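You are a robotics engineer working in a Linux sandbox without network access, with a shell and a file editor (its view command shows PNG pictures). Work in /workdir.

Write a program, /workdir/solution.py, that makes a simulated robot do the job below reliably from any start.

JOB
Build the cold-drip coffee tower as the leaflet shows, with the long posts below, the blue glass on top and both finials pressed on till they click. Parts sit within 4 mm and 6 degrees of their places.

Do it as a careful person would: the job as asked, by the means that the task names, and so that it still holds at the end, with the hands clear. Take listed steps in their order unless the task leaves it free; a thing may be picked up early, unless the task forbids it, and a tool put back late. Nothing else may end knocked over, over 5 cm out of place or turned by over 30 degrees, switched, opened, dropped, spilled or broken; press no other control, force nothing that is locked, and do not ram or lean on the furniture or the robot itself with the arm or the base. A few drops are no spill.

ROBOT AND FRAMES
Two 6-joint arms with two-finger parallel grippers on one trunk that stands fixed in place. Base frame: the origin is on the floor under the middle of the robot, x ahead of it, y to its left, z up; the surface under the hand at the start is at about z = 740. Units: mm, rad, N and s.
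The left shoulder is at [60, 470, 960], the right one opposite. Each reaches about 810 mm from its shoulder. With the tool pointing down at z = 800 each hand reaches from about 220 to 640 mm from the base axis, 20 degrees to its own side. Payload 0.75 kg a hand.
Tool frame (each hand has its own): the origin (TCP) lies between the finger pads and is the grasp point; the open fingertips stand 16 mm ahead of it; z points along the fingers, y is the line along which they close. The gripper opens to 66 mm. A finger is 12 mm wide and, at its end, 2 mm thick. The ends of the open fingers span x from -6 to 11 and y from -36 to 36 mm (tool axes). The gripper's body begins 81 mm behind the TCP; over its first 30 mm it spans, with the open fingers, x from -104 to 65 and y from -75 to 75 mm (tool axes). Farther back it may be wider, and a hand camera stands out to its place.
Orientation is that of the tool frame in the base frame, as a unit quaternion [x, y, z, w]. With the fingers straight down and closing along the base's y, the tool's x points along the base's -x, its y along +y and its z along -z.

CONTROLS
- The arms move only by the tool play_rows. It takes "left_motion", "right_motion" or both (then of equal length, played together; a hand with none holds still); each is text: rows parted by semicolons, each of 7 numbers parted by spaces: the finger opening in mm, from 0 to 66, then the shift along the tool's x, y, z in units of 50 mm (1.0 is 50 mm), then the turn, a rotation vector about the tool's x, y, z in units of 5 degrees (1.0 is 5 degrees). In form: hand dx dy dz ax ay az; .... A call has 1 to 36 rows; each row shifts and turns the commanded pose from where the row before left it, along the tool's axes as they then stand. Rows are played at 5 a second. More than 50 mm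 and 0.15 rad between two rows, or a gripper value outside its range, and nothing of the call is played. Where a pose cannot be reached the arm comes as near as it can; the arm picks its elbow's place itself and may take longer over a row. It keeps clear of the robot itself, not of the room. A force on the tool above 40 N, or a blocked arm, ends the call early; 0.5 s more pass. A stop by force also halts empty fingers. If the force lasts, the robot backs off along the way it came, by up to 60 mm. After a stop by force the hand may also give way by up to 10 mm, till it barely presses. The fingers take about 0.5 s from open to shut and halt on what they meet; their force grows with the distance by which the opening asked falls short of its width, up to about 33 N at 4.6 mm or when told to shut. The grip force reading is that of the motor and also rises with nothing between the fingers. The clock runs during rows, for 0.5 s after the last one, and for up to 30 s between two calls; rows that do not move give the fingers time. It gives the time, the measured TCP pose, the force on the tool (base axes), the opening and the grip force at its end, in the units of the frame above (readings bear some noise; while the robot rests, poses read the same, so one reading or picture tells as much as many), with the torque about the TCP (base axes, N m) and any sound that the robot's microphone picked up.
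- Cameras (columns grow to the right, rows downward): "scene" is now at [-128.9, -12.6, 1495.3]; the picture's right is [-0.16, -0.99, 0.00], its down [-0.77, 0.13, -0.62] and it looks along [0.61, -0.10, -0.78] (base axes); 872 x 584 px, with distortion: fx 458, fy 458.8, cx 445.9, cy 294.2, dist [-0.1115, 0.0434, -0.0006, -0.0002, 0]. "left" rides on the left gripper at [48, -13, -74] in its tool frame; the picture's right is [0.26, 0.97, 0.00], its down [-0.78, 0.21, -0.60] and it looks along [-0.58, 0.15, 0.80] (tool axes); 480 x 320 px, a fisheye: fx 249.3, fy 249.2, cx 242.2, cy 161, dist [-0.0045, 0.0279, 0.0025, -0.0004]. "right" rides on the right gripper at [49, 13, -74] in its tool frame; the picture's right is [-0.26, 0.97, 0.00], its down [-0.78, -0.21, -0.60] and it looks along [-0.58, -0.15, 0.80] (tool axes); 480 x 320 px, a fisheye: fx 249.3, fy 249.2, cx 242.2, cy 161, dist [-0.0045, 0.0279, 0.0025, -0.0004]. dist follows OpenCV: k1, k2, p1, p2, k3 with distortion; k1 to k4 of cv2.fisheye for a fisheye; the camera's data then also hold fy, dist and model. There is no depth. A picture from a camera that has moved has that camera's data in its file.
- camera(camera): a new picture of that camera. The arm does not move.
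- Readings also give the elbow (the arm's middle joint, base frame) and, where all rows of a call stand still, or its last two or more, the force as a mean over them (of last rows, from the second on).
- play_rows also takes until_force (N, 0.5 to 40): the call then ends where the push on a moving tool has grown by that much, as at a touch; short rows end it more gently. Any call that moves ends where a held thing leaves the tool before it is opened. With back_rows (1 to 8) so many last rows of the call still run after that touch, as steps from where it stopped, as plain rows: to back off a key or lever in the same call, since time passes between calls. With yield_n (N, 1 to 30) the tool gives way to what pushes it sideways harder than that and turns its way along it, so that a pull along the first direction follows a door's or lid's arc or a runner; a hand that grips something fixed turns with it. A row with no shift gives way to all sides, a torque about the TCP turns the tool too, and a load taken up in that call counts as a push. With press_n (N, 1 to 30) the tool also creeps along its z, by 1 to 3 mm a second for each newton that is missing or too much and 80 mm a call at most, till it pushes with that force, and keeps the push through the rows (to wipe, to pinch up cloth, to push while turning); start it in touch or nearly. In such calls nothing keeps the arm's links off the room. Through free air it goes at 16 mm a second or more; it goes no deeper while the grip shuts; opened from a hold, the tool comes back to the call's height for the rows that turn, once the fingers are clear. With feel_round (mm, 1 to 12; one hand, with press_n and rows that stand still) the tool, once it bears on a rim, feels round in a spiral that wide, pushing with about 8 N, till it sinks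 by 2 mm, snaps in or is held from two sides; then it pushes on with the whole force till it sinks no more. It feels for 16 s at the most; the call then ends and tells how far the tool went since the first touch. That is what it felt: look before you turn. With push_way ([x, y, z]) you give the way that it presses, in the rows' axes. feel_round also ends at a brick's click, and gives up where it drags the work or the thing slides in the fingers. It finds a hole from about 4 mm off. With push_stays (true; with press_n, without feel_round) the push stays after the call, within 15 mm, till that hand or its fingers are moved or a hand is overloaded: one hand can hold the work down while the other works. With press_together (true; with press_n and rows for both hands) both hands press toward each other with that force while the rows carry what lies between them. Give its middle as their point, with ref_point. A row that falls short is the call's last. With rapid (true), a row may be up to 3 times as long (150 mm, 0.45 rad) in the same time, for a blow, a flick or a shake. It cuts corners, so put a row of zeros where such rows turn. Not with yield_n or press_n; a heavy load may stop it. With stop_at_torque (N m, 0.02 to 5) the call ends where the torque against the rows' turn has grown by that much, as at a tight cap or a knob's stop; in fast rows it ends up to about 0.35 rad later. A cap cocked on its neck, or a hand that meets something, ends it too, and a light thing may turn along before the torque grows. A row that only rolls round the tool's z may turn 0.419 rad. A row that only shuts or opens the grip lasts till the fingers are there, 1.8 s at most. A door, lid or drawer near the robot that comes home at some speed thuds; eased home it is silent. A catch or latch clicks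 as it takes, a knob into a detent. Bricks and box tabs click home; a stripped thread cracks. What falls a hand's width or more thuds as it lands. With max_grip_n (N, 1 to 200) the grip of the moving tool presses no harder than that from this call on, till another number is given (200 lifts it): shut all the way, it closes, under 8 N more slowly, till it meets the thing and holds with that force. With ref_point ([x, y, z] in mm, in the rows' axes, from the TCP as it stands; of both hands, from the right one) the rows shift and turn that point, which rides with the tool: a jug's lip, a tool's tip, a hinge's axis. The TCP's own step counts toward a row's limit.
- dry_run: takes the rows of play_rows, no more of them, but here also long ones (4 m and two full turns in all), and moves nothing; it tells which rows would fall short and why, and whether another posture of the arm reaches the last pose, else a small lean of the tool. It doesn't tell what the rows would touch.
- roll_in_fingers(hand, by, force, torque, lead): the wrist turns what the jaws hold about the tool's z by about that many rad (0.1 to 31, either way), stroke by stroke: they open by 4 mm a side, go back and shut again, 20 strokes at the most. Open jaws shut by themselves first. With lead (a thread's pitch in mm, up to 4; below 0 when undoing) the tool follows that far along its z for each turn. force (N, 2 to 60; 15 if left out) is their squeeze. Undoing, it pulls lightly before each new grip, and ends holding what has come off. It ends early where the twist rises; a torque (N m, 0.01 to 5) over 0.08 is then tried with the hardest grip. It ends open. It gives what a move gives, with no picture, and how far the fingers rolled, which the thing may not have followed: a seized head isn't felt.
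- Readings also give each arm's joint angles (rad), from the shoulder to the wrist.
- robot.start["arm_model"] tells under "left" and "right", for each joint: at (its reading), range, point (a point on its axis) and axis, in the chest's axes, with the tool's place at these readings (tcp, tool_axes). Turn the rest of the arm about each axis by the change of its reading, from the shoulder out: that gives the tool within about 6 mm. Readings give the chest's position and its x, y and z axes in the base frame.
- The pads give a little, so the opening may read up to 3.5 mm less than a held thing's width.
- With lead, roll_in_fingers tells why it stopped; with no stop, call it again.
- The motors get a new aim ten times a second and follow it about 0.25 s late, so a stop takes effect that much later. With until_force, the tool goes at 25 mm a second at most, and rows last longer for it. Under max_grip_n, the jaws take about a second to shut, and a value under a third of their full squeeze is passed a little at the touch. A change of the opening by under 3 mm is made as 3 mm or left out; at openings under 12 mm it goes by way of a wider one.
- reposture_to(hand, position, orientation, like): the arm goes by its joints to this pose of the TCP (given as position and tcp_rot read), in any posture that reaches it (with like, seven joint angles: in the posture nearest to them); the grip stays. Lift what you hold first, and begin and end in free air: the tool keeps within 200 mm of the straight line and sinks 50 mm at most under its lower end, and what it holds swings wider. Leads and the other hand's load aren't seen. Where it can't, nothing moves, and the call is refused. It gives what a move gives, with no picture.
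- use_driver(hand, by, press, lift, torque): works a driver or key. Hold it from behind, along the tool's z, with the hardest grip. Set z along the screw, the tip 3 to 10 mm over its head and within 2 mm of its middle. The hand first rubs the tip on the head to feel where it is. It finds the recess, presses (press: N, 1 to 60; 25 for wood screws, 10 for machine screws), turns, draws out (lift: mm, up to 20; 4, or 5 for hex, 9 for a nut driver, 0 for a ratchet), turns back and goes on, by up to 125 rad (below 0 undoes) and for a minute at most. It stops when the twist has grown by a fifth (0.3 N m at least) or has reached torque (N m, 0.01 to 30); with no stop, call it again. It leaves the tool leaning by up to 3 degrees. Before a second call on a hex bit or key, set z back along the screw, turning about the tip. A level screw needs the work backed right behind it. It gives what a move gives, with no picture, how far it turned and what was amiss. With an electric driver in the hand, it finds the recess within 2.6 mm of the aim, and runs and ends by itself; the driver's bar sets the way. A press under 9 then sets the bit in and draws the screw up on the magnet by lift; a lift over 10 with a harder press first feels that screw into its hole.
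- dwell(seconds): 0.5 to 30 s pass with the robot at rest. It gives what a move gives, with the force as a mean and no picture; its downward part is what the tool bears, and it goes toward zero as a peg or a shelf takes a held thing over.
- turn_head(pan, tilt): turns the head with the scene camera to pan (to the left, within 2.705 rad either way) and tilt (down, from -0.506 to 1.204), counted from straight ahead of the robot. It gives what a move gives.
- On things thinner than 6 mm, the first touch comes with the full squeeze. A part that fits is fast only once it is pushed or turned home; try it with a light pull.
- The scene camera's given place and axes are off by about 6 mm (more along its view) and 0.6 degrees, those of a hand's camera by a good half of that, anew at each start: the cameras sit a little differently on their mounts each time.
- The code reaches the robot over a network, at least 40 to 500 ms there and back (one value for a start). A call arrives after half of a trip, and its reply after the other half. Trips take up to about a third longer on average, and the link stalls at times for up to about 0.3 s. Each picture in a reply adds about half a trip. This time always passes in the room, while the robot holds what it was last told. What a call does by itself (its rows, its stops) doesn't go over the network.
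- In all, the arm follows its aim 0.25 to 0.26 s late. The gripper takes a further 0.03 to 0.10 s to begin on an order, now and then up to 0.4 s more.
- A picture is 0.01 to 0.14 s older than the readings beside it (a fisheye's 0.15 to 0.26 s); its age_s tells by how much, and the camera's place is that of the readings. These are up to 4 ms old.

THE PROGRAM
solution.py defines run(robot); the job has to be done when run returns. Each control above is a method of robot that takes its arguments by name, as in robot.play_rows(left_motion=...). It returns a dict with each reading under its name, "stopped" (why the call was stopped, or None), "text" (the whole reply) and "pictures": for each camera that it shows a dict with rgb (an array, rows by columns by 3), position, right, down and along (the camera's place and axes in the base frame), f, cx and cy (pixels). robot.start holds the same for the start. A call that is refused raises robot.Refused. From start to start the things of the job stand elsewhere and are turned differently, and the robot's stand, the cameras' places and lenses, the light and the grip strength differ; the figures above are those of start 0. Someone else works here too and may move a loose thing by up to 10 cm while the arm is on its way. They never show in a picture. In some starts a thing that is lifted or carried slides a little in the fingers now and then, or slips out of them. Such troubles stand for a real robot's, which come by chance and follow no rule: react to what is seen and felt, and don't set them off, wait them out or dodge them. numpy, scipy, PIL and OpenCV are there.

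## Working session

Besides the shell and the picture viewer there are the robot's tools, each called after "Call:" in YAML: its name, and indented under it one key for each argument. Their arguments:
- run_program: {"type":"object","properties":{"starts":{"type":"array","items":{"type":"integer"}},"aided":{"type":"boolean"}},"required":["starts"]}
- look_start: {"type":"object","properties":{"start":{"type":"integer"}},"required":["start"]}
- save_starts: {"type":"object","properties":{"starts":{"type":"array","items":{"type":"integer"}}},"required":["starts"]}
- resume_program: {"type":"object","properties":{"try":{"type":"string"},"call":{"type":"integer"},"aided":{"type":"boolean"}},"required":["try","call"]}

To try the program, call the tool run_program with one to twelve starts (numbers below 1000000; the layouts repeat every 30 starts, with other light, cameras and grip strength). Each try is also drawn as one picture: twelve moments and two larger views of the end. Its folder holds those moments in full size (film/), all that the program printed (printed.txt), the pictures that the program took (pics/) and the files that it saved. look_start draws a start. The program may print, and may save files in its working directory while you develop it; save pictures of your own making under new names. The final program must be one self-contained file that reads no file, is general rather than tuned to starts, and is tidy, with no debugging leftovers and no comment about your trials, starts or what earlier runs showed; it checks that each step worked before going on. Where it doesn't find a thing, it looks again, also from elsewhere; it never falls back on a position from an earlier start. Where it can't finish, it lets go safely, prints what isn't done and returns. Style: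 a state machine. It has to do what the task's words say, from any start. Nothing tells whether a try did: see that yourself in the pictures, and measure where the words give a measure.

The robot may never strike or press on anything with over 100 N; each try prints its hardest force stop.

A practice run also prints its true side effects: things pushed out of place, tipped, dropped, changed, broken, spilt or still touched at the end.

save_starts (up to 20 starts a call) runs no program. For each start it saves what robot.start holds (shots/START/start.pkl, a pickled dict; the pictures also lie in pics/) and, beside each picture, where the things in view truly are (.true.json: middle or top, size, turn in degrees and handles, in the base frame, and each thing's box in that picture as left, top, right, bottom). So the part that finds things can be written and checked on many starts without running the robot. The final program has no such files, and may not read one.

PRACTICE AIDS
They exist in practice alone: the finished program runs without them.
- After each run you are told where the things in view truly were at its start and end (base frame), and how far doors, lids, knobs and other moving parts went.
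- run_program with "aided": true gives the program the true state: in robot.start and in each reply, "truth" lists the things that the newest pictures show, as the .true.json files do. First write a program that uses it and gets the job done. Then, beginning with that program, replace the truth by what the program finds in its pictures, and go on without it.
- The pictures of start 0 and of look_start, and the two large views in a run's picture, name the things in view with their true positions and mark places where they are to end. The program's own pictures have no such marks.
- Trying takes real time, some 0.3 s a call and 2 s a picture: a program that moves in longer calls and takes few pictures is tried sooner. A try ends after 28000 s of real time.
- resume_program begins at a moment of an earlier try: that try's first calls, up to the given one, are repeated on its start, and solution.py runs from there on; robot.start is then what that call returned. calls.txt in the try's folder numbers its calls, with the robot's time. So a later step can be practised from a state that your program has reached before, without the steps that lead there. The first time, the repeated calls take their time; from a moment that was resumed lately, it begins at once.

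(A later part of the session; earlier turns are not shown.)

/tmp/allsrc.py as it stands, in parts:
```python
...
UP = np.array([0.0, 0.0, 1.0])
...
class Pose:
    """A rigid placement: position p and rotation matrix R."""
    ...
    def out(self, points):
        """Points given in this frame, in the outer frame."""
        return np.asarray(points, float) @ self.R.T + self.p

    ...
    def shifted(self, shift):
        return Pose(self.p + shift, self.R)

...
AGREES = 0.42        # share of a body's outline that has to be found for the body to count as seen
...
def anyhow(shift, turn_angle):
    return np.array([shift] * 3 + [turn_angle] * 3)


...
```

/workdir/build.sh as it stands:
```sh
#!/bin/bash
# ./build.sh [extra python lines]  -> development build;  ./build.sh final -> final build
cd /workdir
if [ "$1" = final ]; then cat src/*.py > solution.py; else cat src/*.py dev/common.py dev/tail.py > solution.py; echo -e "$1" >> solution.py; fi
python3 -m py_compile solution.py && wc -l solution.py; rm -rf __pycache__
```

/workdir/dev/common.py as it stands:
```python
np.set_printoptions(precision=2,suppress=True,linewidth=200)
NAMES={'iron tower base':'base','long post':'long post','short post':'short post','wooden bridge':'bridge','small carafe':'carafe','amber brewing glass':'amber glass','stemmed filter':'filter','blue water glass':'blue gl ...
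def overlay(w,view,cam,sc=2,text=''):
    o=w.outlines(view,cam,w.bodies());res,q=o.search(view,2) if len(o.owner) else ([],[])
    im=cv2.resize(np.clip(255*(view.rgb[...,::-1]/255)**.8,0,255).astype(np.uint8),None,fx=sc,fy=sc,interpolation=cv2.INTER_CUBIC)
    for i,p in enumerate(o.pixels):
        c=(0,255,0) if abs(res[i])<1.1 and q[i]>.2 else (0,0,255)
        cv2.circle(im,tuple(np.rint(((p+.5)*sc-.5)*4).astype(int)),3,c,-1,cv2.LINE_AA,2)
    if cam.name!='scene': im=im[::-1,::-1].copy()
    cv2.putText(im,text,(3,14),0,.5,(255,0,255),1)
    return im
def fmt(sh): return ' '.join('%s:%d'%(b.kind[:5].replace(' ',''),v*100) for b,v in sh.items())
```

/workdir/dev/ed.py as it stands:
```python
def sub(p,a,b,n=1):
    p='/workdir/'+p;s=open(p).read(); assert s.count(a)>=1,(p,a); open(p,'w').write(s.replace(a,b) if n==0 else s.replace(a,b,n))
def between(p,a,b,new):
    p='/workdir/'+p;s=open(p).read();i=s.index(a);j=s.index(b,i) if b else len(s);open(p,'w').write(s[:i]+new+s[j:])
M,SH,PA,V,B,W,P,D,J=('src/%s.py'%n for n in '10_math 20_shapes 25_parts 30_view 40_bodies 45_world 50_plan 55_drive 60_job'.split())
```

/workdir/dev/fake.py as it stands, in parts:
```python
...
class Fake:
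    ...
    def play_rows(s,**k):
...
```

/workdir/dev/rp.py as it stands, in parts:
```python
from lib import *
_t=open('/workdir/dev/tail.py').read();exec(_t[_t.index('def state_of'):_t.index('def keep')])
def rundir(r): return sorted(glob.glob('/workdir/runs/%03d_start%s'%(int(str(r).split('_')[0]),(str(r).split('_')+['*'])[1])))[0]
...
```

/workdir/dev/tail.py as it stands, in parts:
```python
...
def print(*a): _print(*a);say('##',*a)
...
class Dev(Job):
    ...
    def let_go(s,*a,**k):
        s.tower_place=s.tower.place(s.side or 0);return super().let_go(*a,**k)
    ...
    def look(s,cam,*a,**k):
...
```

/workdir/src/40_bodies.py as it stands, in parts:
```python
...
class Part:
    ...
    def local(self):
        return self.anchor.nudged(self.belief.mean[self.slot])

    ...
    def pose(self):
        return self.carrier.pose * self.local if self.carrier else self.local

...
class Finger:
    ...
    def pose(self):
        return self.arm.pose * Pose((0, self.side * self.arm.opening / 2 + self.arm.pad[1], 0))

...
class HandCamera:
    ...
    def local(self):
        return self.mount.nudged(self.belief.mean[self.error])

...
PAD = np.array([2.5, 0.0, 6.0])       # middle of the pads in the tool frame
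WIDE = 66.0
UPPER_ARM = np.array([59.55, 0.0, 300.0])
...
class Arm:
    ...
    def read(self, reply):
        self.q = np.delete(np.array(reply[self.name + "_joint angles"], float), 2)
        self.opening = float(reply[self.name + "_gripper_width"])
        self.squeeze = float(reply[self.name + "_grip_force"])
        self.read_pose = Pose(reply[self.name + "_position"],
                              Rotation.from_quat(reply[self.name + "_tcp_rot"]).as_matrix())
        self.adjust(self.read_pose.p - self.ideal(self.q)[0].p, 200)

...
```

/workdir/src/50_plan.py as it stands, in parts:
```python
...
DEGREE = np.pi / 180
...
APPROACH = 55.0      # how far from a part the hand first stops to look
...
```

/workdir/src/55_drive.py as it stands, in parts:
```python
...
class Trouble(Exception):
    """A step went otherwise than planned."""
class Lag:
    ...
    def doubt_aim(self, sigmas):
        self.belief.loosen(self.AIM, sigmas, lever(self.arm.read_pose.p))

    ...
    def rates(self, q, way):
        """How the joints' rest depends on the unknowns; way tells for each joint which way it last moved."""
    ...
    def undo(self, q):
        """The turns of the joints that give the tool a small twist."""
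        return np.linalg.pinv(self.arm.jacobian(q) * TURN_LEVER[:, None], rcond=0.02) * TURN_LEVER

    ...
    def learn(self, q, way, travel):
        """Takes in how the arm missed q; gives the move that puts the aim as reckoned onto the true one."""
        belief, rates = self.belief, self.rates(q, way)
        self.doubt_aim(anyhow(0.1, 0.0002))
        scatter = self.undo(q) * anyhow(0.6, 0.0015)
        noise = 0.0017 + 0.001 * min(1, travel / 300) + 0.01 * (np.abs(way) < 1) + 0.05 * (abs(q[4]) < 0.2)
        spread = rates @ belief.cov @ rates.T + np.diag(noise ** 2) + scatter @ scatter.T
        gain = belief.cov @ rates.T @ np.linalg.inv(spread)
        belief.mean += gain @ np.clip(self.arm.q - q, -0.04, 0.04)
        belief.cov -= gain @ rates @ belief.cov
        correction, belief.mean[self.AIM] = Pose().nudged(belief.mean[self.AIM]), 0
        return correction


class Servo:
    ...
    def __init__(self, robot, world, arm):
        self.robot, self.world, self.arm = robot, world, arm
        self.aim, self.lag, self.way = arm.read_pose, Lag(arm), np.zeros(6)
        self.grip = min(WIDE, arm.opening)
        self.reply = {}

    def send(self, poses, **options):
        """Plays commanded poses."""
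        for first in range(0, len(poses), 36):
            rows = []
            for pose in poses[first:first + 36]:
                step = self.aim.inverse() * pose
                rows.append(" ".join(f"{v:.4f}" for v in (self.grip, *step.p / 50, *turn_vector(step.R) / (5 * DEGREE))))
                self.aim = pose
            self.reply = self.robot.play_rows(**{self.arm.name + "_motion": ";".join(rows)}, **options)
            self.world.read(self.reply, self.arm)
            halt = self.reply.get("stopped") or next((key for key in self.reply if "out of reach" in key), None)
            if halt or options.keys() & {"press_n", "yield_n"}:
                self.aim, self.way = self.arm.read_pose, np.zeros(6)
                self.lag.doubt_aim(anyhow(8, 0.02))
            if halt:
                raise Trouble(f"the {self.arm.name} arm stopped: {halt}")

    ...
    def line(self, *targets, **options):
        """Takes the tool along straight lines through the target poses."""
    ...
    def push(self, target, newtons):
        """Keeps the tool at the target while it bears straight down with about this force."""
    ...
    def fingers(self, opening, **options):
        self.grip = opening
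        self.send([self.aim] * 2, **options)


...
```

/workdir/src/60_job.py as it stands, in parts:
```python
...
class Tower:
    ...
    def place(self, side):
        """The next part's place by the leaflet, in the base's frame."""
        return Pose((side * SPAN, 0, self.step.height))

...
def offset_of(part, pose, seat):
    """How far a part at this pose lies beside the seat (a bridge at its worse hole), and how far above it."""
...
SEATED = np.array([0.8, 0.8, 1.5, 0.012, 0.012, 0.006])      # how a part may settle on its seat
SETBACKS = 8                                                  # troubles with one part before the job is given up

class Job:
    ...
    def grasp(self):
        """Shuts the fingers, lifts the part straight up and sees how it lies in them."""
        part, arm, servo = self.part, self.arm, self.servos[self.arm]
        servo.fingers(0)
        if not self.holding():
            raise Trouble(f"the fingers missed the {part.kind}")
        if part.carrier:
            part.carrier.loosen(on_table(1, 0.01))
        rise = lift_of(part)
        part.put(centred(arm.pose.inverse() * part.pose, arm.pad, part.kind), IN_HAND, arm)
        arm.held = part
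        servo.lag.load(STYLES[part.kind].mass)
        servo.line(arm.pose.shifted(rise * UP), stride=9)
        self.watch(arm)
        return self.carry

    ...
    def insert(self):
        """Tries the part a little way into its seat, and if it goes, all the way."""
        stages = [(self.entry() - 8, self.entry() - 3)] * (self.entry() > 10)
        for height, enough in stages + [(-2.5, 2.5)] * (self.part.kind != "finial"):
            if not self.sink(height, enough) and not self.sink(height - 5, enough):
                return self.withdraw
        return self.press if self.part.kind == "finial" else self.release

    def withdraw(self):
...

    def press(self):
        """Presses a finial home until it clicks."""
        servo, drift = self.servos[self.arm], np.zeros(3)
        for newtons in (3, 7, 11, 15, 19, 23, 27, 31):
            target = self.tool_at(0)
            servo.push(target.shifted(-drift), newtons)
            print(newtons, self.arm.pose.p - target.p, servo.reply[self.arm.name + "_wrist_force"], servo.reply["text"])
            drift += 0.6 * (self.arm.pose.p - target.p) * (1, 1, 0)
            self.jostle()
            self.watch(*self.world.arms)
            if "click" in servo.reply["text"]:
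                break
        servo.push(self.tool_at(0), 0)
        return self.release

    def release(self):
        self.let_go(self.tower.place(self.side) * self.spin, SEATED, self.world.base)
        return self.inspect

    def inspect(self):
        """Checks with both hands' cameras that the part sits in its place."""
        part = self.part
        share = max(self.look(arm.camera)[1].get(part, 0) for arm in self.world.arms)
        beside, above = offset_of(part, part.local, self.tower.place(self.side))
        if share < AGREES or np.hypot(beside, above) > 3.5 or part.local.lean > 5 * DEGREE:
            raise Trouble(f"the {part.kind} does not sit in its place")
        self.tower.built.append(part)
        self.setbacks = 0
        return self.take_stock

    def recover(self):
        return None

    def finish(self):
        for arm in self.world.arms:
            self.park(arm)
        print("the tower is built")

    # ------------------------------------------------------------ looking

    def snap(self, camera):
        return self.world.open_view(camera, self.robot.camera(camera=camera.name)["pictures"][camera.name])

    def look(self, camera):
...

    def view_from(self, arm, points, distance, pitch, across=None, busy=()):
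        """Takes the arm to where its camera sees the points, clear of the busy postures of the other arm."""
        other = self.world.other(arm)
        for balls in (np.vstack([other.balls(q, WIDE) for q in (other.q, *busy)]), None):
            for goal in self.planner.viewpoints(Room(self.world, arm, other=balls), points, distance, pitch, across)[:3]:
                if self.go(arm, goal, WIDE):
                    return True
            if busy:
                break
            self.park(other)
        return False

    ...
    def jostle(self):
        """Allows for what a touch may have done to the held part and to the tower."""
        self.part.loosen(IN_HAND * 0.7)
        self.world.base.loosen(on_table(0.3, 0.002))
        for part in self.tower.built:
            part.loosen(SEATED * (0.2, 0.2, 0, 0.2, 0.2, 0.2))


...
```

```bash
cd /workdir && cat > /tmp/e.py <<'EOF'
import sys;sys.path.insert(0,'/workdir/dev')
from ed import *
between(D,'        belief, rates = self.belief, self.rates(q, way)','        belief.cov -= gain','''        belief, rates, miss = self.belief, self.rates(q, way), np.clip(self.arm.q - q, -0.04, 0.04)
        scatter = self.undo(q) * anyhow(0.6, 0.0015)
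        noise = 0.0017 + 0.001 * min(1, travel / 300) + 0.01 * (np.abs(way) < 1) + 0.05 * (abs(q[4]) < 0.2)
        noise = np.diag(noise ** 2) + scatter @ scatter.T
        surprise = miss @ np.linalg.solve(rates @ belief.cov @ rates.T + noise, miss)
        self.doubt_aim(anyhow(0.1, 0.0002) * np.clip(surprise - 18, 1, 12))
        gain = belief.cov @ rates.T @ np.linalg.inv(rates @ belief.cov @ rates.T + noise)
        belief.mean += gain @ miss
''')
sub(D,'''        self.reply = {}
''','''        self.heard = ""
''')
sub(D,'''            self.reply = self.robot.play_rows(**{self.arm.name + "_motion": ";".join(rows)}, **options)
            self.world.read(self.reply, self.arm)
            halt = self.reply.get("stopped") or next((key for key in self.reply if "out of reach" in key), None)
            if halt or options.keys() & {"press_n", "yield_n"}:
                self.aim, self.way = self.arm.read_pose, np.zeros(6)
                self.lag.doubt_aim(anyhow(8, 0.02))
            if halt:
''','''            reply = self.robot.play_rows(**{self.arm.name + "_motion": ";".join(rows)}, **options)
            self.world.read(reply, self.arm)
            self.heard += str(reply.get("heard") or "")
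            halt = reply.get("stopped") or next((key for key in reply if "out of reach" in key), None)
            if halt:
                self.aim, self.way = self.arm.read_pose, np.zeros(6)
                self.lag.doubt_aim(anyhow(8, 0.02))
''')
sub('dev/tail.py','s.reply','s.robot.last',0)
sub(B,'WIDE = 66.0','''NAIL = np.array([7.8, 0.0, 15.2])     # the edge of the shut fingertips that is lowest when the hand leans
WIDE = 66.0''')
sub(J,'''        for height, enough in stages + [(-2.5, 2.5)] * (self.part.kind != "finial"):
''','''        for height, enough in stages + [(-2.0, 3.0)]:
''')
sub(J,'''        return self.press if self.part.kind == "finial" else self.release
''','''        return self.release
''')
between(J,'    def press(self):','    def inspect(self):','''    def release(self):
        self.let_go(self.tower.place(self.side) * self.spin, SEATED, self.world.base)
        return self.press if self.part.kind == "finial" else self.inspect

    def press(self):
        """Presses a finial down with the shut fingertips, harder and harder, until it clicks."""
        part, arm, servo = self.part, self.arm, self.servos[self.arm]
        axes, drift = arm.pose.R, np.zeros(3)
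        self.check_seat(arm)
        servo.grip = 0
        for rise in (14, 1):
            touch = Pose(part.pose.out(part.shape.high * UP) - axes @ NAIL, axes)
            servo.line(touch.shifted(rise * UP), stride=2 + 0.7 * rise, learn=rise > 1, still=2)
            self.look(arm.camera)
        for newtons in range(6, 38, 5):
            if CLICK not in servo.heard:
                servo.push(touch.shifted(-drift), newtons)
                print(newtons, arm.pose.p - touch.p, self.robot.last[arm.name + "_wrist_force"])
                drift += 0.6 * (arm.pose.p - touch.p) * (1, 1, 0)
        servo.push(touch, 0)
        self.jostle()
        servo.line(touch.shifted(12 * UP), self.hold.beside(touch, APPROACH - 15, 12), stride=10, still=2)
        servo.fingers(self.hold.opening)
        if CLICK not in servo.heard:
            raise Trouble("the finial has not clicked")
        return self.inspect

''')
between(J,'    def inspect(self):','    def recover(self):','''    def inspect(self):
        """Takes the part for built once it is seen in its place."""
        self.check_seat(*self.world.arms)
        self.tower.built.append(self.part)
        self.setbacks = 0
        return self.take_stock

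''')
sub(J,'''    def view_from(self,''','''    def check_seat(self, *arms):
        part = self.part
        share = max(self.look(arm.camera)[1].get(part, 0) for arm in arms)
        beside, above = offset_of(part, part.local, self.tower.place(self.side))
        if share < AGREES or np.hypot(beside, above) > 3.5 or part.local.lean > 5 * DEGREE:
            raise Trouble(f"the {part.kind} does not sit in its place")

    def view_from(self,''')
sub(J,'''        arm.held = part
''','''        arm.held, servo.heard = part, ""
''')
sub(J,'''SETBACKS = 8 ''','''CLICK = "snap"                                                # what the microphone makes of a finial going home
SETBACKS = 8 ''')
EOF
python3 /tmp/e.py && ./build.sh "RESUME=('017_start19','s333_inspect')"
```

```text
2004 solution.py
```

Call:
resume_program:
  try: "017_start19"
  call: 333
  aided: true

```text
start 19: the program ran to its end; ended at 707 s after 139 calls; force stops 0; side effects: none; picture: runs/020_start19/film.png
truly, at the start (base frame, mm): iron tower base middle [521.0, 15.0, 759.0], turned 172.0 degrees; long post middle [532.0, 325.0, 817.0], turned -94.0 degrees; short post middle [526.0, 226.0, 797.0], turned -94.0 degrees; wooden bridge middle [319.0, 366.0, 746.0], turned -77.0 degrees; long post middle [529.0, 276.0, 817.0], turned -94.0 degrees; short post middle [522.0, 176.0, 797.0], turned -94.0 degrees; wooden bridge middle [430.0, 260.0, 746.0], turned -90.0 degrees; small carafe middle [531.0, -200.0, 778.0], turned 6.0 degrees; amber brewing glass middle [315.0, -69.0, 769.0], turned 42.0 degrees; stemmed filter middle [471.0, -97.0, 774.0], turned -97.0 degrees; blue water glass middle [491.0, -295.0, 780.0], turned 47.0 degrees; wooden lid middle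 [372.0, -167.0, 755.0], turned -33.0 degrees; brass finial middle [366.0, 92.0, 752.0], turned 42.0 degrees; brass finial middle [603.0, 222.0, 752.0], turned -11.0 degrees; peg board middle [527.0, 251.0, 752.0], turned -94.0 degrees
truly, at the end (base frame, mm): iron tower base middle [521.0, 15.0, 759.0], turned 172.0 degrees; long post middle [453.0, 24.0, 827.0], turned -116.0 degrees; short post middle [588.0, 6.0, 924.0], turned -127.0 degrees; wooden bridge middle [521.0, 15.0, 954.0], turned 172.0 degrees; long post middle [589.0, 6.0, 827.0], turned 148.0 degrees; short post middle [453.0, 23.0, 924.0], turned -103.0 degrees; wooden bridge middle [521.0, 14.0, 871.0], turned -8.0 degrees; small carafe middle [521.0, 15.0, 798.0], turned 72.0 degrees; amber brewing glass middle [521.0, 15.0, 886.0], turned 70.0 degrees; stemmed filter middle [521.0, 14.0, 895.0], turned -44.0 degrees; blue water glass middle [522.0, 14.0, 980.0], turned 63.0 degrees; wooden lid middle [521.0, 14.0, 1028.0], turned -41.0 degrees; brass finial middle [588.0, 6.0, 973.0], turned 46.0 degrees; brass finial middle [453.0, 23.0, 973.0], turned -30.0 degrees
6 [ 1.2 -1.4  1.2] [2.5, -0.9, 9.7]
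11 [ 0.6 -0.9  1. ] [5.3, -3.4, 11.7]
16 [-0.8  0.5  0.8] [2.8, -1.8, 15.5]
21 [-1.1  0.9 -0.2] [0.4, 0.5, 18.7]
6 [-0.3 -0.7  1.3] [1.9, -2.3, 9.9]
11 [-0.5 -1.   1.2] [0.6, -1.8, 13.3]
16 [-0.4 -0.8  1. ] [4.3, -3.7, 16.5]
21 [-0.4 -0.8  0.8] [0.1, 0.1, 19.2]
26 [-0.6 -0.3  0.3] [0.0, -1.5, 20.7]
31 [-0.7 -0.2 -0.2] [-2.2, 1.7, 26.0]
the tower is built
```

```bash
cd /workdir && cat > lg.sh <<'EOF'
#!/bin/bash
# ./lg.sh RUN[_start] : the log of a run
d=$(ls -d /workdir/runs/$(printf %03d $((10#${1%%_*})))_start$([[ $1 == *_* ]] && echo ${1##*_} || echo '*') | head -1)
cut -c1-${W:-190} $d/out.txt | grep -v '^LOOK_AH\|^CHOOSE\|^TAKE_ST'
EOF
chmod +x lg.sh; ./lg.sh 20
```

```text
INSPECT [8] call 333 t 0 real 1 
   334 look L bridg 84 | err [-5.  -7.1  0.2] tilt 0 | mean 92 of 10 
   335 look R bridg 64 | err [-5.5 -6.9  1. ] tilt 0 | mean 81 of 10 finge:54
   seated bridge [-1.2  0.3  0.2] lean 0.2
   336 look S bridg -1 | err [-5.5 -6.9  1. ] tilt 0 | mean 96 of 12 
APPROACH [9] call 336 t 0 real 11 finial left pitch 50 w 21 side 1 stop None at [361.5  86.  740. ]
   337 505s mv L to [331. 119. 799.] err [7.  4.8 0.8] dq [-22  -2  -1 -10   2   0] F [ 1 -2  3] w 40.0 g 0
   338 look L finia 94 | err [-4.5 -5.9  0. ] tilt 0 | mean 87 of 16 
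   339 508s mv L to [347. 102. 780.] err [2.8 1.1 0.8] dq [-6 -1 -2  2  0 -1] F [-3  5  3] w 40.0 g 0
   340 look L finia 85 | err [-4.5 -6.   0. ] tilt 0 | mean 83 of 15 bridg:58
   341 510s mv L to [360.  89. 764.] err [1.5 1.8 0.8] dq [-6 -2  4 -9 -6  5] F [-3  4  3] w 40.0 g 0
   342 512s mv L to [360.  88. 764.] err [1.4 1.6 0.4] dq [-4 -1  3  1 -5  3] F [-4  4  3] w 40.0 g 0
GRASP [9] call 342 t 512 real 29 
   344 514s mv L to [361.  89. 789.] err [-0.1 -0.5  0. ] dq [ 0  1 -1 -3 -2  0] F [ 4 -3 -7] w 20.0 g 34
   345 look L finia 73 off [-219.4   87.5 -195.9] (236.2) sig [0.9 0.9 0.4] lean 0.8 inhand [-1.5 -0.  -0.1] | err [-4.9 -6.3  0.9] tilt 0 | mean 81 of 14 bridg:37
CARRY [9] call 345 t 514 real 37 
   346 518s mv R to [ 552.  -89. 1019.] err [ 2.1 -7.7  1. ] dq [-14 -12  18  10  -2 -11] F [ 9  4 -1] w 65.9 g 0
   347 522s mv L to [ 580.    0. 1018.] err [3.6 2.3 0.1] dq [ -5   6 -11  -4   5   6] F [ 0 -1  3] w 20.0 g 33
ALIGN [9] call 347 t 522 real 51 
   348 look L finia 58 off [ 3.3  2.1 33.4] (3.9) sig [1.1 0.9 0.6] lean 0.6 inhand [-1.6  0.  -0.4] | err [-5.2 -8.7  1.2] tilt 1 | mean 81 of 7 bridg:57 finia:58
   349 look R finia 91 off [ 2.5  2.6 33.3] (3.6) sig [0.4 0.4 0.3] lean 1.0 inhand [-1.4  0.  -0.7] | err [-5.7 -8.5  1.1] tilt 1 | mean 88 of 11 finge:33
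   350 526s mv L to [ 580.    0. 1002.] err [ 1.8  1.2 -1. ] dq [ -2   6 -11  -4  10   4] F [ 12 -12   1] w 20.0 g 33
   351 look L finia 54 off [ 2.   1.4 17.6] (2.4) sig [0.4 0.4 0.3] lean 0.1 inhand [-1.4  0.  -0.8] | err [-5.3 -7.5  1.4] tilt 0 | mean 81 of 5 finia:54
   352 look R finia 80 off [ 1.8  1.4 17.4] (2.3) sig [0.3 0.3 0.3] lean 0.4 inhand [-1.4  0.  -0.7] | err [-5.4 -7.5  1.2] tilt 0 | mean 87 of 11 finge:33
   353 530s mv L to [ 580.    0. 1002.] err [1.7 1.  1.1] dq [-2  1 -4 -2  0  1] F [ 2 -1  3] w 20.0 g 33
   354 look L finia 54 off [ 1.6  1.  19.2] (2.0) sig [0.4 0.3 0.3] lean 0.3 inhand [-1.4  0.  -0.7] | err [-5.7 -7.8  1. ] tilt 0 | mean 79 of 5 finia:54
   355 look R finia 84 off [ 1.5  1.1 19.1] (1.8) sig [0.3 0.3 0.2] lean 0.1 inhand [-1.4  0.  -0.6] | err [-5.8 -7.8  0.9] tilt 0 | mean 89 of 11 finge:33
   356 534s mv L to [ 580.    0. 1002.] err [ 0.7  0.7 -0.9] dq [-1 -1  5  1 -7 -6] F [ 1 -2  2] w 20.0 g 34
   357 look L finia 54 off [ 1.1  0.9 17.5] (1.4) sig [0.3 0.3 0.3] lean 0.3 inhand [-1.4  0.  -0.6] | err [-5.2 -8.   1.3] tilt 1 | mean 76 of 5 short:52 finia:54
   358 look R finia 72 off [ 0.9  0.9 17.3] (1.3) sig [0.3 0.3 0.2] lean 0.2 inhand [-1.4  0.  -0.6] | err [-5.4 -8.   1.1] tilt 1 | mean 88 of 11 finge:32
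INSERT [9] call 358 t 534 real 85 
   359 537s mv L to [580.   0. 987.] err [ 0.5  1.  -0.5] dq [-1 -1  4 -6 -3  3] F [ 3 -2  1] w 20.0 g 33
   360 look L finia 77 off [0.3 1.2 2.5] (1.3) sig [0.8 0.7 0.4] lean 3.5 inhand [-1.7  0.1  0.3] | err [-5.3 -8.2  1.3] tilt 1 | mean 89 of 4 
   361 look R finia 68 off [0.2 1.1 2.4] (1.1) sig [0.4 0.4 0.3] lean 3.4 inhand [-1.7  0.1  0.2] | err [-5.5 -8.2  1.2] tilt 1 | mean 86 of 10 finge:34
   362 541s mv L to [579.   1. 982.] err [ 0.5 -0.7  3.9] dq [  1  -1 -10  -4   7   5] F [ 10 -10   0] w 20.0 g 33
   363 look L finia 77 off [ 1.1 -0.2  1.9] (1.1) sig [0.9 0.8 0.4] lean 0.1 inhand [-1.9  0.1  0.3] | err [-5.1 -8.1  0.7] tilt 4 | mean 84 of 4 
   364 look R finia 61 off [0.5 0.1 2. ] (0.5) sig [0.5 0.5 0.3] lean 0.8 inhand [-1.7  0.1 -0.1] | err [-5.6 -8.1  0.8] tilt 4 | mean 85 of 10 finge:30
RELEASE [9] call 364 t 541 real 125 
   366 546s mv L to [ 547.   32. 1018.] err [0.6 0.4 0.3] dq [-1  0 -1  3  0 -3] F [ 6 -6 -1] w 40.0 g 0
PRESS [9] call 366 t 546 real 137 
   367 look L finia 88 | err [-5.7 -8.2  0.5] tilt 0 | mean 97 of 5 
   368 548s mv L to [ 578.    3. 1016.] err [ 0.9  1.9 -1.7] dq [-4  0  4  5  0 -5] F [-9  8 -2] w 0.0 g 25
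   369 look L finia 86 | err [-5.8 -8.2  0.3] tilt 0 | mean 73 of 6 finge:3 finge:56
   370 552s mv L to [ 578.    3. 1003.] err [ 1.1 -0.5  0.6] dq [ 0  3 -6 -4 -1  1] F [ 3 -4  4] w 0.0 g 25
   371 look L finia 79 | err [-5.8 -8.2  0.2] tilt 0 | mean 65 of 5 finge:3 finge:53
## 6 [ 1.2 -1.4  1.2] [2.5, -0.9, 9.7]
## 11 [ 0.6 -0.9  1. ] [5.3, -3.4, 11.7]
## 16 [-0.8  0.5  0.8] [2.8, -1.8, 15.5]
   extra 375 {'heard': 'snap'}
## 21 [-1.1  0.9 -0.2] [0.4, 0.5, 18.7]
   377 564s mv L to [ 554.   26. 1037.] err [ 0.3 -0.9  0.1] dq [ 0  3 -4  2  0 -3] F [ 8 -9  1] w 0.0 g 25
INSPECT [9] call 378 t 565 real 204 
   379 look L finia 82 | err [-6.2 -8.   0.2] tilt 0 | mean 95 of 5 
   380 look R finia 70 | err [-6.  -8.1  0.2] tilt 0 | mean 90 of 10 
   seated finial [-0.1 -0.1 -0.6] lean 0.2
   381 look S finia 84 | err [-6.  -8.   0.2] tilt 0 | mean 92 of 14 
APPROACH [10] call 381 t 565 real 211 finial left pitch 30 w 21 side -1 stop None at [598.6 214.5 740. ]
   382 571s mv L to [576. 231. 812.] err [-0.3 -0.2 -0. ] dq [ 0 -1  3  3 -3 -3] F [ 2 -1  3] w 40.0 g 0
   383 look L finia 98 | err [-4.4 -7.5  0. ] tilt 0 | mean 86 of 5 base:40
   384 574s mv L to [588. 222. 786.] err [-1.2  0.6 -1.1] dq [-1  1  0  1  8  1] F [-6  3  3] w 40.0 g 0
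   385 look L finia 96 | err [-4.4 -7.6  0. ] tilt 0 | mean 84 of 5 base:36
   386 576s mv L to [598. 215. 765.] err [ 0.1 -0.  -0.2] dq [ 0  0  1 -1 -3  5] F [-4  1  2] w 40.0 g 0
GRASP [10] call 386 t 576 real 223 
   388 579s mv L to [598. 214. 789.] err [-0.9 -0.1 -1.8] dq [ 1  3  1 -3  0  3] F [ 7 -2 -5] w 20.4 g 34
   389 look L finia 78 off [ 152.   197.3 -198.9] (249.1) sig [1.1 0.7 0.6] lean 2.1 inhand [-1.5  0.3  0.4] | err [-2.3 -9.  -0.1] tilt 1 | mean 83 of 5 base:39
CARRY [10] call 389 t 579 real 229 
   390 582s mv R to [ 374.  -64. 1075.] err [ 1.9 -1.3  1.6] dq [-4 -2 -1 -2 -1  3] F [6 5 2] w 65.9 g 0
   391 586s mv L to [ 445.   18. 1019.] err [-0.2 -0.4 -0.1] dq [ 1 -2  6  1 -8 -5] F [-3  4 -1] w 20.4 g 33
ALIGN [10] call 391 t 586 real 243 
   392 look L finia 74 off [ 0.4 -1.  33.1] (1.1) sig [0.7 0.8 0.6] lean 0.9 inhand [-2.2  0.5  1.4] | err [-3.1 -8.2 -1.2] tilt 3 | mean 83 of 11 filte:15
   393 look R finia 25 off [ 0.4 -1.  33.1] (1.1) sig [0.7 0.8 0.6] lean 0.9 inhand [-2.2  0.5  1.4] | err [-3.  -8.2 -1.1] tilt 3 | mean 83 of 15 finia:25 filte:50 finge:57
   394 590s mv L to [ 444.   19. 1004.] err [-0.5 -0.4  0.2] dq [ 1  1 -3 -2  4 -2] F [ 7 -8  0] w 20.4 g 33
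   395 look L finia 72 off [-0.4  0.2 18.3] (0.4) sig [0.6 0.7 0.5] lean 1.1 inhand [-2.2  0.5  1.5] | err [-2.8 -9.  -0.9] tilt 3 | mean 84 of 10 filte:26
   396 look R finia 41 off [-0.4  0.2 18.4] (0.4) sig [0.6 0.7 0.5] lean 1.1 inhand [-2.2  0.5  1.5] | err [-2.8 -9.  -0.8] tilt 3 | mean 83 of 15 finia:41 filte:43
INSERT [10] call 396 t 590 real 256 
   397 593s mv L to [444.  19. 989.] err [ 0.5 -0.1  1.4] dq [-1  0 -4  1  3  0] F [ 6 -8  1] w 20.4 g 33
   398 look L finia 70 off [0.1 0.1 4.5] (0.1) sig [0.7 0.8 0.5] lean 1.2 inhand [-2.3  0.5  1.6] | err [-3.3 -9.1 -0.7] tilt 4 | mean 85 of 10 filte:36
   399 look R finia 34 off [ 0.4 -0.3  4.4] (0.5) sig [0.7 0.8 0.5] lean 1.3 inhand [-2.3  0.5  1.6] | err [-3.2 -9.  -0.8] tilt 4 | mean 82 of 15 finia:34 filte:43
   400 597s mv L to [444.  20. 984.] err [ 0.3 -0.2  2.2] dq [ 1 -4  1 -4 -4  9] F [ 8 -9  1] w 20.4 g 33
   401 look L finia 68 off [ 0.4 -0.1  0.4] (0.4) sig [0.7 0.8 0.5] lean 0.2 inhand [-2.3  0.6  1.6] | err [-3.4 -8.6 -0.8] tilt 6 | mean 86 of 10 filte:45
   402 look R finia 19 off [ 0.7 -0.5  0.3] (0.9) sig [0.7 0.8 0.5] lean 0.2 inhand [-2.3  0.6  1.6] | err [-3.4 -8.5 -0.9] tilt 6 | mean 80 of 15 finia:19 filte:50 finge:57
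RELEASE [10] call 402 t 597 real 295 
   404 602s mv L to [ 425.   47. 1031.] err [ 0.8 -0.1  2.8] dq [ -3  -2  -4   8   1 -10] F [ 6 -7  0] w 40.3 g 0
PRESS [10] call 404 t 602 real 305 
   405 look L finia 93 | err [-5.  -6.1  0. ] tilt 0 | mean 88 of 9 filte:41
   406 605s mv L to [ 446.   19. 1017.] err [-0.7  1.2 -1.6] dq [ 1 -3  8 -4 -2  3] F [-5  7 -2] w 0.0 g 25
   407 look L finia 84 | err [-4.9 -6.2  0. ] tilt 0 | mean 67 of 9 filte:29 finge:6 finge:31
   408 608s mv L to [ 447.   19. 1004.] err [-1.1 -1.   1.3] dq [ 1 -1 -1  7  2 -6] F [ 0 -2  3] w 0.0 g 24
   409 look L finia 93 | err [-4.9 -6.2  0.1] tilt 0 | mean 74 of 9 filte:40 finge:23 finge:43
## 6 [-0.3 -0.7  1.3] [1.9, -2.3, 9.9]
## 11 [-0.5 -1.   1.2] [0.6, -1.8, 13.3]
## 16 [-0.4 -0.8  1. ] [4.3, -3.7, 16.5]
## 21 [-0.4 -0.8  0.8] [0.1, 0.1, 19.2]
## 26 [-0.6 -0.3  0.3] [0.0, -1.5, 20.7]
   extra 415 {'heard': 'snap'}
## 31 [-0.7 -0.2 -0.2] [-2.2, 1.7, 26.0]
   417 623s mv L to [ 433.   39. 1047.] err [1.7 0.8 0.8] dq [-3 -2  2 -1 -6  2] F [ 6 -8  2] w 0.0 g 24
INSPECT [10] call 418 t 624 real 384 
   419 look L finia 89 | err [-4.9 -6.2  0.3] tilt 0 | mean 82 of 9 filte:0
   420 look R finia 88 | err [-4.9 -6.4  0.3] tilt 0 | mean 88 of 15 filte:50
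   seated finial [-0.5 -0.4 -0.5] lean 0.4
   421 look S finia 90 | err [-4.9 -6.4  0.2] tilt 0 | mean 90 of 12 
APPROACH [11] call 421 t 624 real 392 blue glass right pitch 50 w 58 side 0 stop None at [ 484.1 -301.8  740. ]
   422 632s mv R to [ 443. -320.  841.] err [-3.  -2.4 -0.1] dq [ -2 -10   9   4  10  -9] F [1 0 4] w 65.9 g 0
   423 look R blue  97 | err [-6.9 -6.7  0. ] tilt 0 | mean 83 of 5 
   424 634s mv R to [ 464. -311.  822.] err [-0.5 -3.9 -0.2] dq [-8 -5  3 -2  9 -5] F [-3 -1  3] w 65.9 g 0
   425 look R blue  87 | err [-6.9 -6.7  0. ] tilt 0 | mean 83 of 4 
   426 636s mv R to [ 481. -303.  806.] err [-0.5 -1.9 -0.9] dq [ -1  -2   0  12  11 -10] F [-3  0  3] w 65.9 g 0
   427 638s mv R to [ 481. -303.  806.] err [-0.7 -1.3 -0.9] dq [-1 -1  0  5 11  2] F [-4 -1  3] w 65.9 g 0
GRASP [11] call 427 t 638 real 406 
   429 640s mv R to [ 481. -303.  830.] err [-0.4 -1.3 -0.6] dq [  0   0   4  17  -4 -14] F [ 4  1 -6] w 59.9 g 33
   430 look R blue  92 off [ -30.4 -311.  -176.2] (312.4) sig [1.1 0.5 0.5] lean 0.3 inhand [-1.1  0.1 -0.8] | err [-8.5 -6.5 -0. ] tilt 0 | mean 81 of 5 finge:58
CARRY [11] call 430 t 640 real 412 
   431 644s mv L to [ 488.   97. 1008.] err [ 0.5  0.3 -0.1] dq [-1  1 -1  2  1 -3] F [ 1 -1  2] w 65.9 g 0
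   432 648s mv R to [ 512.    6. 1048.] err [-1.9  2.6  3.3] dq [  5   1 -10  -1   7   2] F [7 8 0] w 59.9 g 33
ALIGN [11] call 432 t 648 real 424 
   433 look R blue  85 off [-1.4  2.3 45.1] (2.7) sig [0.8 0.6 0.5] lean 0.5 inhand [-1.   0.3 -1. ] | err [-6.6 -7.1  0.3] tilt 0 | mean 92 of 7 
   434 look L blue  90 off [-0.8  2.7 45.2] (2.9) sig [0.4 0.4 0.3] lean 0.4 inhand [-1.5  0.2 -0.5] | err [-6.  -6.8  0.4] tilt 0 | mean 88 of 13 finia:37
   435 652s mv R to [ 512.    6. 1034.] err [-0.8  1.3  3. ] dq [ 3 -1 -6 -3  4  4] F [6 7 1] w 59.9 g 33
   436 look R blue  82 off [-0.2  1.7 30.6] (1.7) sig [0.4 0.4 0.3] lean 0.1 inhand [-1.4  0.2 -0.5] | err [-5.2 -7.   0.8] tilt 1 | mean 94 of 7 
   437 look L blue  92 off [-0.1  1.8 30.7] (1.8) sig [0.4 0.4 0.3] lean 0.2 inhand [-1.5  0.1 -0.4] | err [-5.1 -6.9  0.9] tilt 1 | mean 91 of 13 finia:53
INSERT [11] call 437 t 652 real 437 
   438 655s mv R to [ 512.    6. 1018.] err [-0.1  0.5 -1.4] dq [ 1  4 -3 -2  4  6] F [0 1 1] w 59.9 g 33
   439 look R blue  88 off [-0.7  0.2 10.9] (0.8) sig [0.8 0.6 0.5] lean 1.3 inhand [-1.2  0.2 -0.1] | err [-6.  -6.9  0.1] tilt 1 | mean 95 of 6 
   440 look L blue  92 off [-0.3  0.5 10.9] (0.6) sig [0.5 0.5 0.3] lean 0.9 inhand [-1.4  0.2  0. ] | err [-5.7 -6.6  1.1] tilt 1 | mean 90 of 13 finia:46
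   441 658s mv R to [ 512.    6. 1004.] err [ 0.7 -0.1  2.5] dq [ 0 -4  3 -8 -8 10] F [7 7 1] w 59.9 g 33
   442 look R blue  88 off [0.7 0.3 0. ] (0.7) sig [0.8 0.6 0.5] lean 0.7 inhand [-1.3  0.2  0.3] | err [-6.  -7.1  0.2] tilt 2 | mean 92 of 5 
   443 look L blue  98 off [0.7 0.4 0.3] (0.8) sig [0.5 0.5 0.3] lean 0.7 inhand [-1.6  0.2  0.2] | err [-5.9 -6.9  0.5] tilt 2 | mean 89 of 13 finia:29
RELEASE [11] call 443 t 658 real 465 
   445 663s mv R to [ 480.  -22. 1041.] err [ 0.9 -0.6  0.4] dq [-1 -1  2 -4 -5  4] F [6 7 0] w 65.9 g 0
INSPECT [11] call 445 t 663 real 476 
   446 look L blue  97 | err [-5.7 -5.9  0.6] tilt 0 | mean 85 of 14 finia:37
   447 look R blue  89 | err [-5.7 -5.8  0.8] tilt 0 | mean 93 of 8 
   seated blue glass [-0.  -0.1 -0.4] lean 0.4
   448 look S blue  94 | err [-5.7 -6.   0.9] tilt 0 | mean 93 of 11 
APPROACH [12] call 448 t 663 real 483 lid right pitch 50 w 17 side 0 stop None at [ 365.1 -172.9  740. ]
   449 670s mv R to [ 335. -207.  807.] err [-1.2 -1.9 -0. ] dq [-2 -6  5 -3  8  1] F [0 1 4] w 35.9 g 0
   450 look R lid 82 | err [-6.9 -5.8  0. ] tilt 0 | mean 86 of 12 
   451 672s mv R to [ 350. -189.  788.] err [ 0.2 -0.8 -0.8] dq [-3  2  0 -3  0  2] F [-2 -2  4] w 35.9 g 0
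   452 look R lid 81 | err [-6.9 -5.7  0. ] tilt 0 | mean 90 of 13 
   453 675s mv R to [ 363. -175.  772.] err [-0.3 -0.7 -0.9] dq [-2  3  1 -2 -3  1] F [-1 -3  3] w 35.9 g 0
GRASP [12] call 453 t 675 real 496 
   455 678s mv R to [ 363. -176.  796.] err [-1.  -0.6 -1.6] dq [ 2  4  3  7 -7 -1] F [ 3  2 -7] w 16.3 g 33
   456 look R lid 58 off [-150.2 -180.4 -249.2] (234.8) sig [0.7 0.7 0.4] lean 0.9 inhand [-2.5  0.1  0.5] | err [-5.8 -4.7  1.1] tilt 0 | mean 87 of 12 lid:58
CARRY [12] call 456 t 678 real 501 
   457 680s mv L to [ 489.   96. 1068.] err [-0.1  1.1  0.3] dq [-1 -2  1 -4  1  3] F [ 3 -2 -1] w 65.9 g 0
   458 686s mv R to [ 512.    5. 1073.] err [-1.2  1.2 -3.2] dq [ 2  2  6  3 -4 -5] F [-2 -1  2] w 16.3 g 32
ALIGN [12] call 458 t 686 real 513 
   459 look R lid 54 off [-0.4  1.5 26.4] (1.5) sig [0.6 0.5 0.5] lean 0.1 inhand [-2.6 -0.   1.1] | err [-3.1 -6.1  0.7] tilt 1 | mean 80 of 7 lid:54 finia:57
   460 look L lid 48 off [-1.   0.9 27. ] (1.3) sig [0.4 0.4 0.3] lean 0.1 inhand [-2.4  0.   0.1] | err [-3.7 -6.7  1.3] tilt 1 | mean 85 of 10 lid:48 finge:40
   461 689s mv R to [ 512.    5. 1058.] err [-0.2  1.  -1.4] dq [ 1  4 -4  3  2 -2] F [0 0 3] w 16.3 g 34
   462 look R lid 50 off [ 0.1  1.2 13.3] (1.2) sig [0.4 0.3 0.3] lean 0.4 inhand [-2.4  0.1  0.2] | err [-3.6 -6.2  1.6] tilt 0 | mean 75 of 7 blue:45 lid:50 finia:56
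   463 look L lid 60 off [-0.2  1.2 13.3] (1.2) sig [0.3 0.3 0.2] lean 0.4 inhand [-2.3  0.  -0. ] | err [-3.8 -6.4  1.6] tilt 0 | mean 86 of 10 finge:39
INSERT [12] call 463 t 689 real 524 
   464 692s mv R to [ 512.    5. 1041.] err [-0.1  0.2  3.8] dq [ 0 -5 -1  1 -2 -6] F [7 9 2] w 16.3 g 33
   465 look R lid 64 off [-0.1  0.4  1.4] (0.4) sig [0.6 0.5 0.5] lean 1.3 inhand [-1.4 -0.  -0.2] | err [-5.  -6.4  0.6] tilt 1 | mean 81 of 6 
   466 look L lid 81 off [-0.2  0.3  1.3] (0.4) sig [0.4 0.4 0.3] lean 1.1 inhand [-1.4 -0.  -0.1] | err [-4.9 -6.4  0.6] tilt 1 | mean 87 of 10 finge:35
RELEASE [12] call 466 t 692 real 544 
   468 697s mv R to [ 480.  -23. 1080.] err [ 0.8 -0.2  2.3] dq [ 0 -2 -2 -5 -3  6] F [7 7 1] w 36.3 g 0
INSPECT [12] call 468 t 697 real 554 
   469 look L lid 92 | err [-4.8 -6.8  0.9] tilt 0 | mean 93 of 10 finge:55
   470 look R lid 88 | err [-4.7 -6.8  0.9] tilt 0 | mean 95 of 7 
   seated lid [-0.2 -0.5  0.6] lean 0.2
FINISH [13] call 470 t 697 real 558 
   471 702s mv L to [ 230.  520. 1020.] err [0.7 0.4 0.4] dq [-4  0 -1  2 -2 -5] F [5 3 1] w 65.9 g 0
   472 707s mv R to [ 230. -520. 1020.] err [ 0.8 -1.   0.9] dq [ -8   1  -4   4  -1 -10] F [ 4 -1  2] w 65.9 g 0
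## the tower is built
END real 567 /workdir/runs/020_start19 True
```

View /workdir/runs/020_start19/film.png

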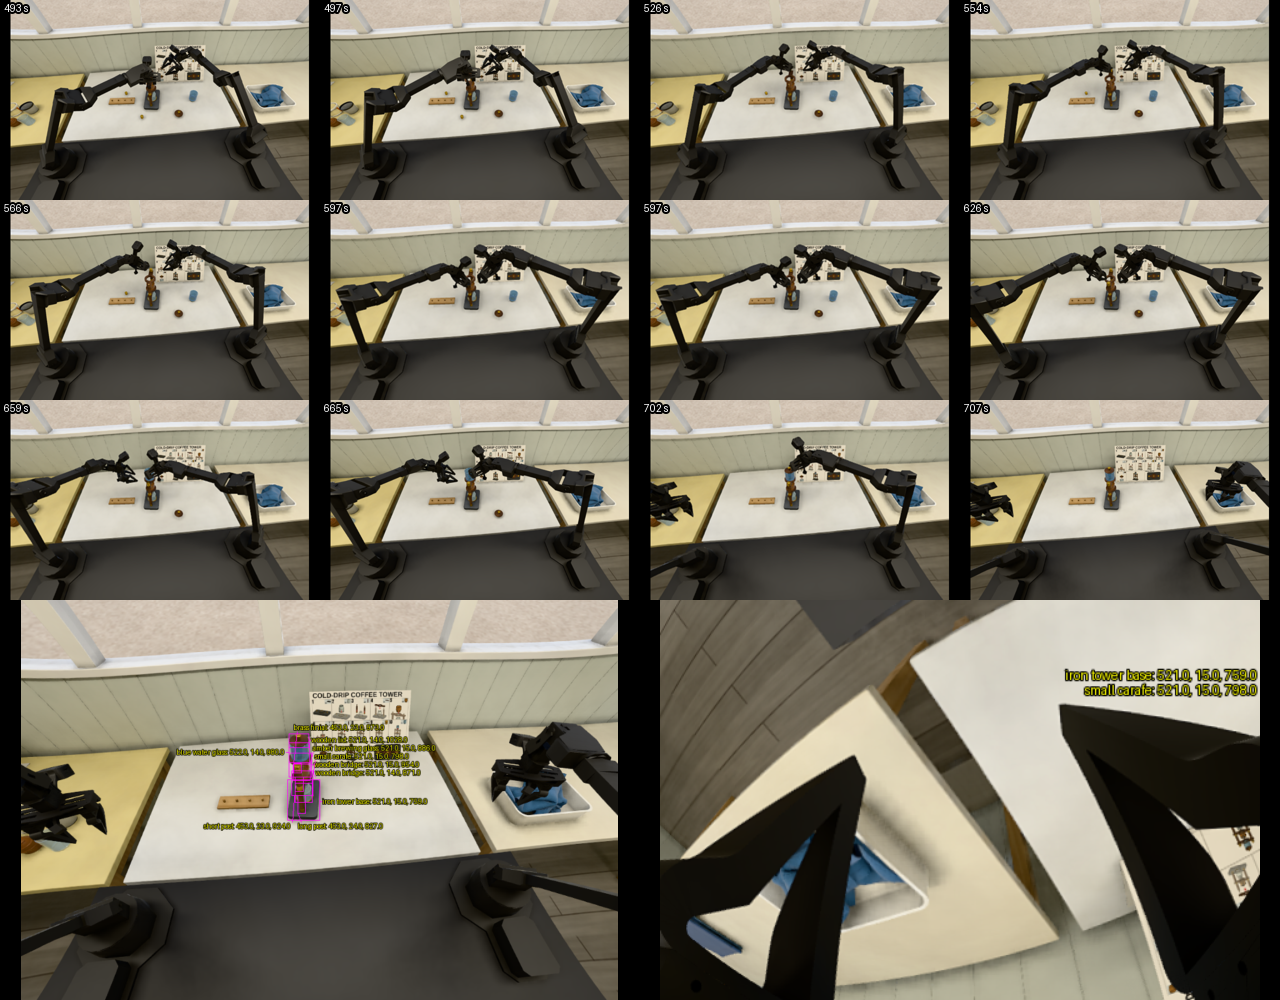

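```bash
cd /workdir && cat ov.py; python3 ov.py 20 3 0.6 367 369 371 393 396 407 459 460 469
```

```text
import sys,glob,cv2,numpy as np
# ov.py run cols scale n1 n2 ...   (rN = raw picture)
d=sorted(glob.glob('/workdir/runs/%03d_start%s'%(int(sys.argv[1].split('_')[0]),(sys.argv[1].split('_')+['*'])[1])))[0];cols=int(sys.argv[2]);sc=float(sys.argv[3]);ims=[]
for n in sys.argv[4:]:
    if n[0]=='r':
        f=[f for f in sorted(glob.glob(d+'/pics/*.png')) if '/000_' not in f][::-1][[int(f[-7:-4]) for f in sorted(glob.glob(d+'/dump/v*.pkl'))][::-1].index(int(n[1:]))];im=cv2.imread(f)
        if 'scene' not in f: im=cv2.resize((255*(im[::-1,::-1]/255.)**.8).astype(np.uint8),None,fx=2,fy=2,interpolation=cv2.INTER_CUBIC)
    elif n[0]=='f': im=cv2.imread(sorted(glob.glob(d+'/film/*'))[int(n[1:])])
    else: im=cv2.imread(d+'/ov/%03d.jpg'%int(n))
    ims.append(cv2.resize(im,(int(960*sc),int(640*sc)),interpolation=cv2.INTER_AREA))
while len(ims)%cols: ims.append(ims[0]*0)
cv2.imwrite('/workdir/pics/a.png',np.vstack([np.hstack(ims[i:i+cols]) for i in range(0,len(ims),cols)]))
```

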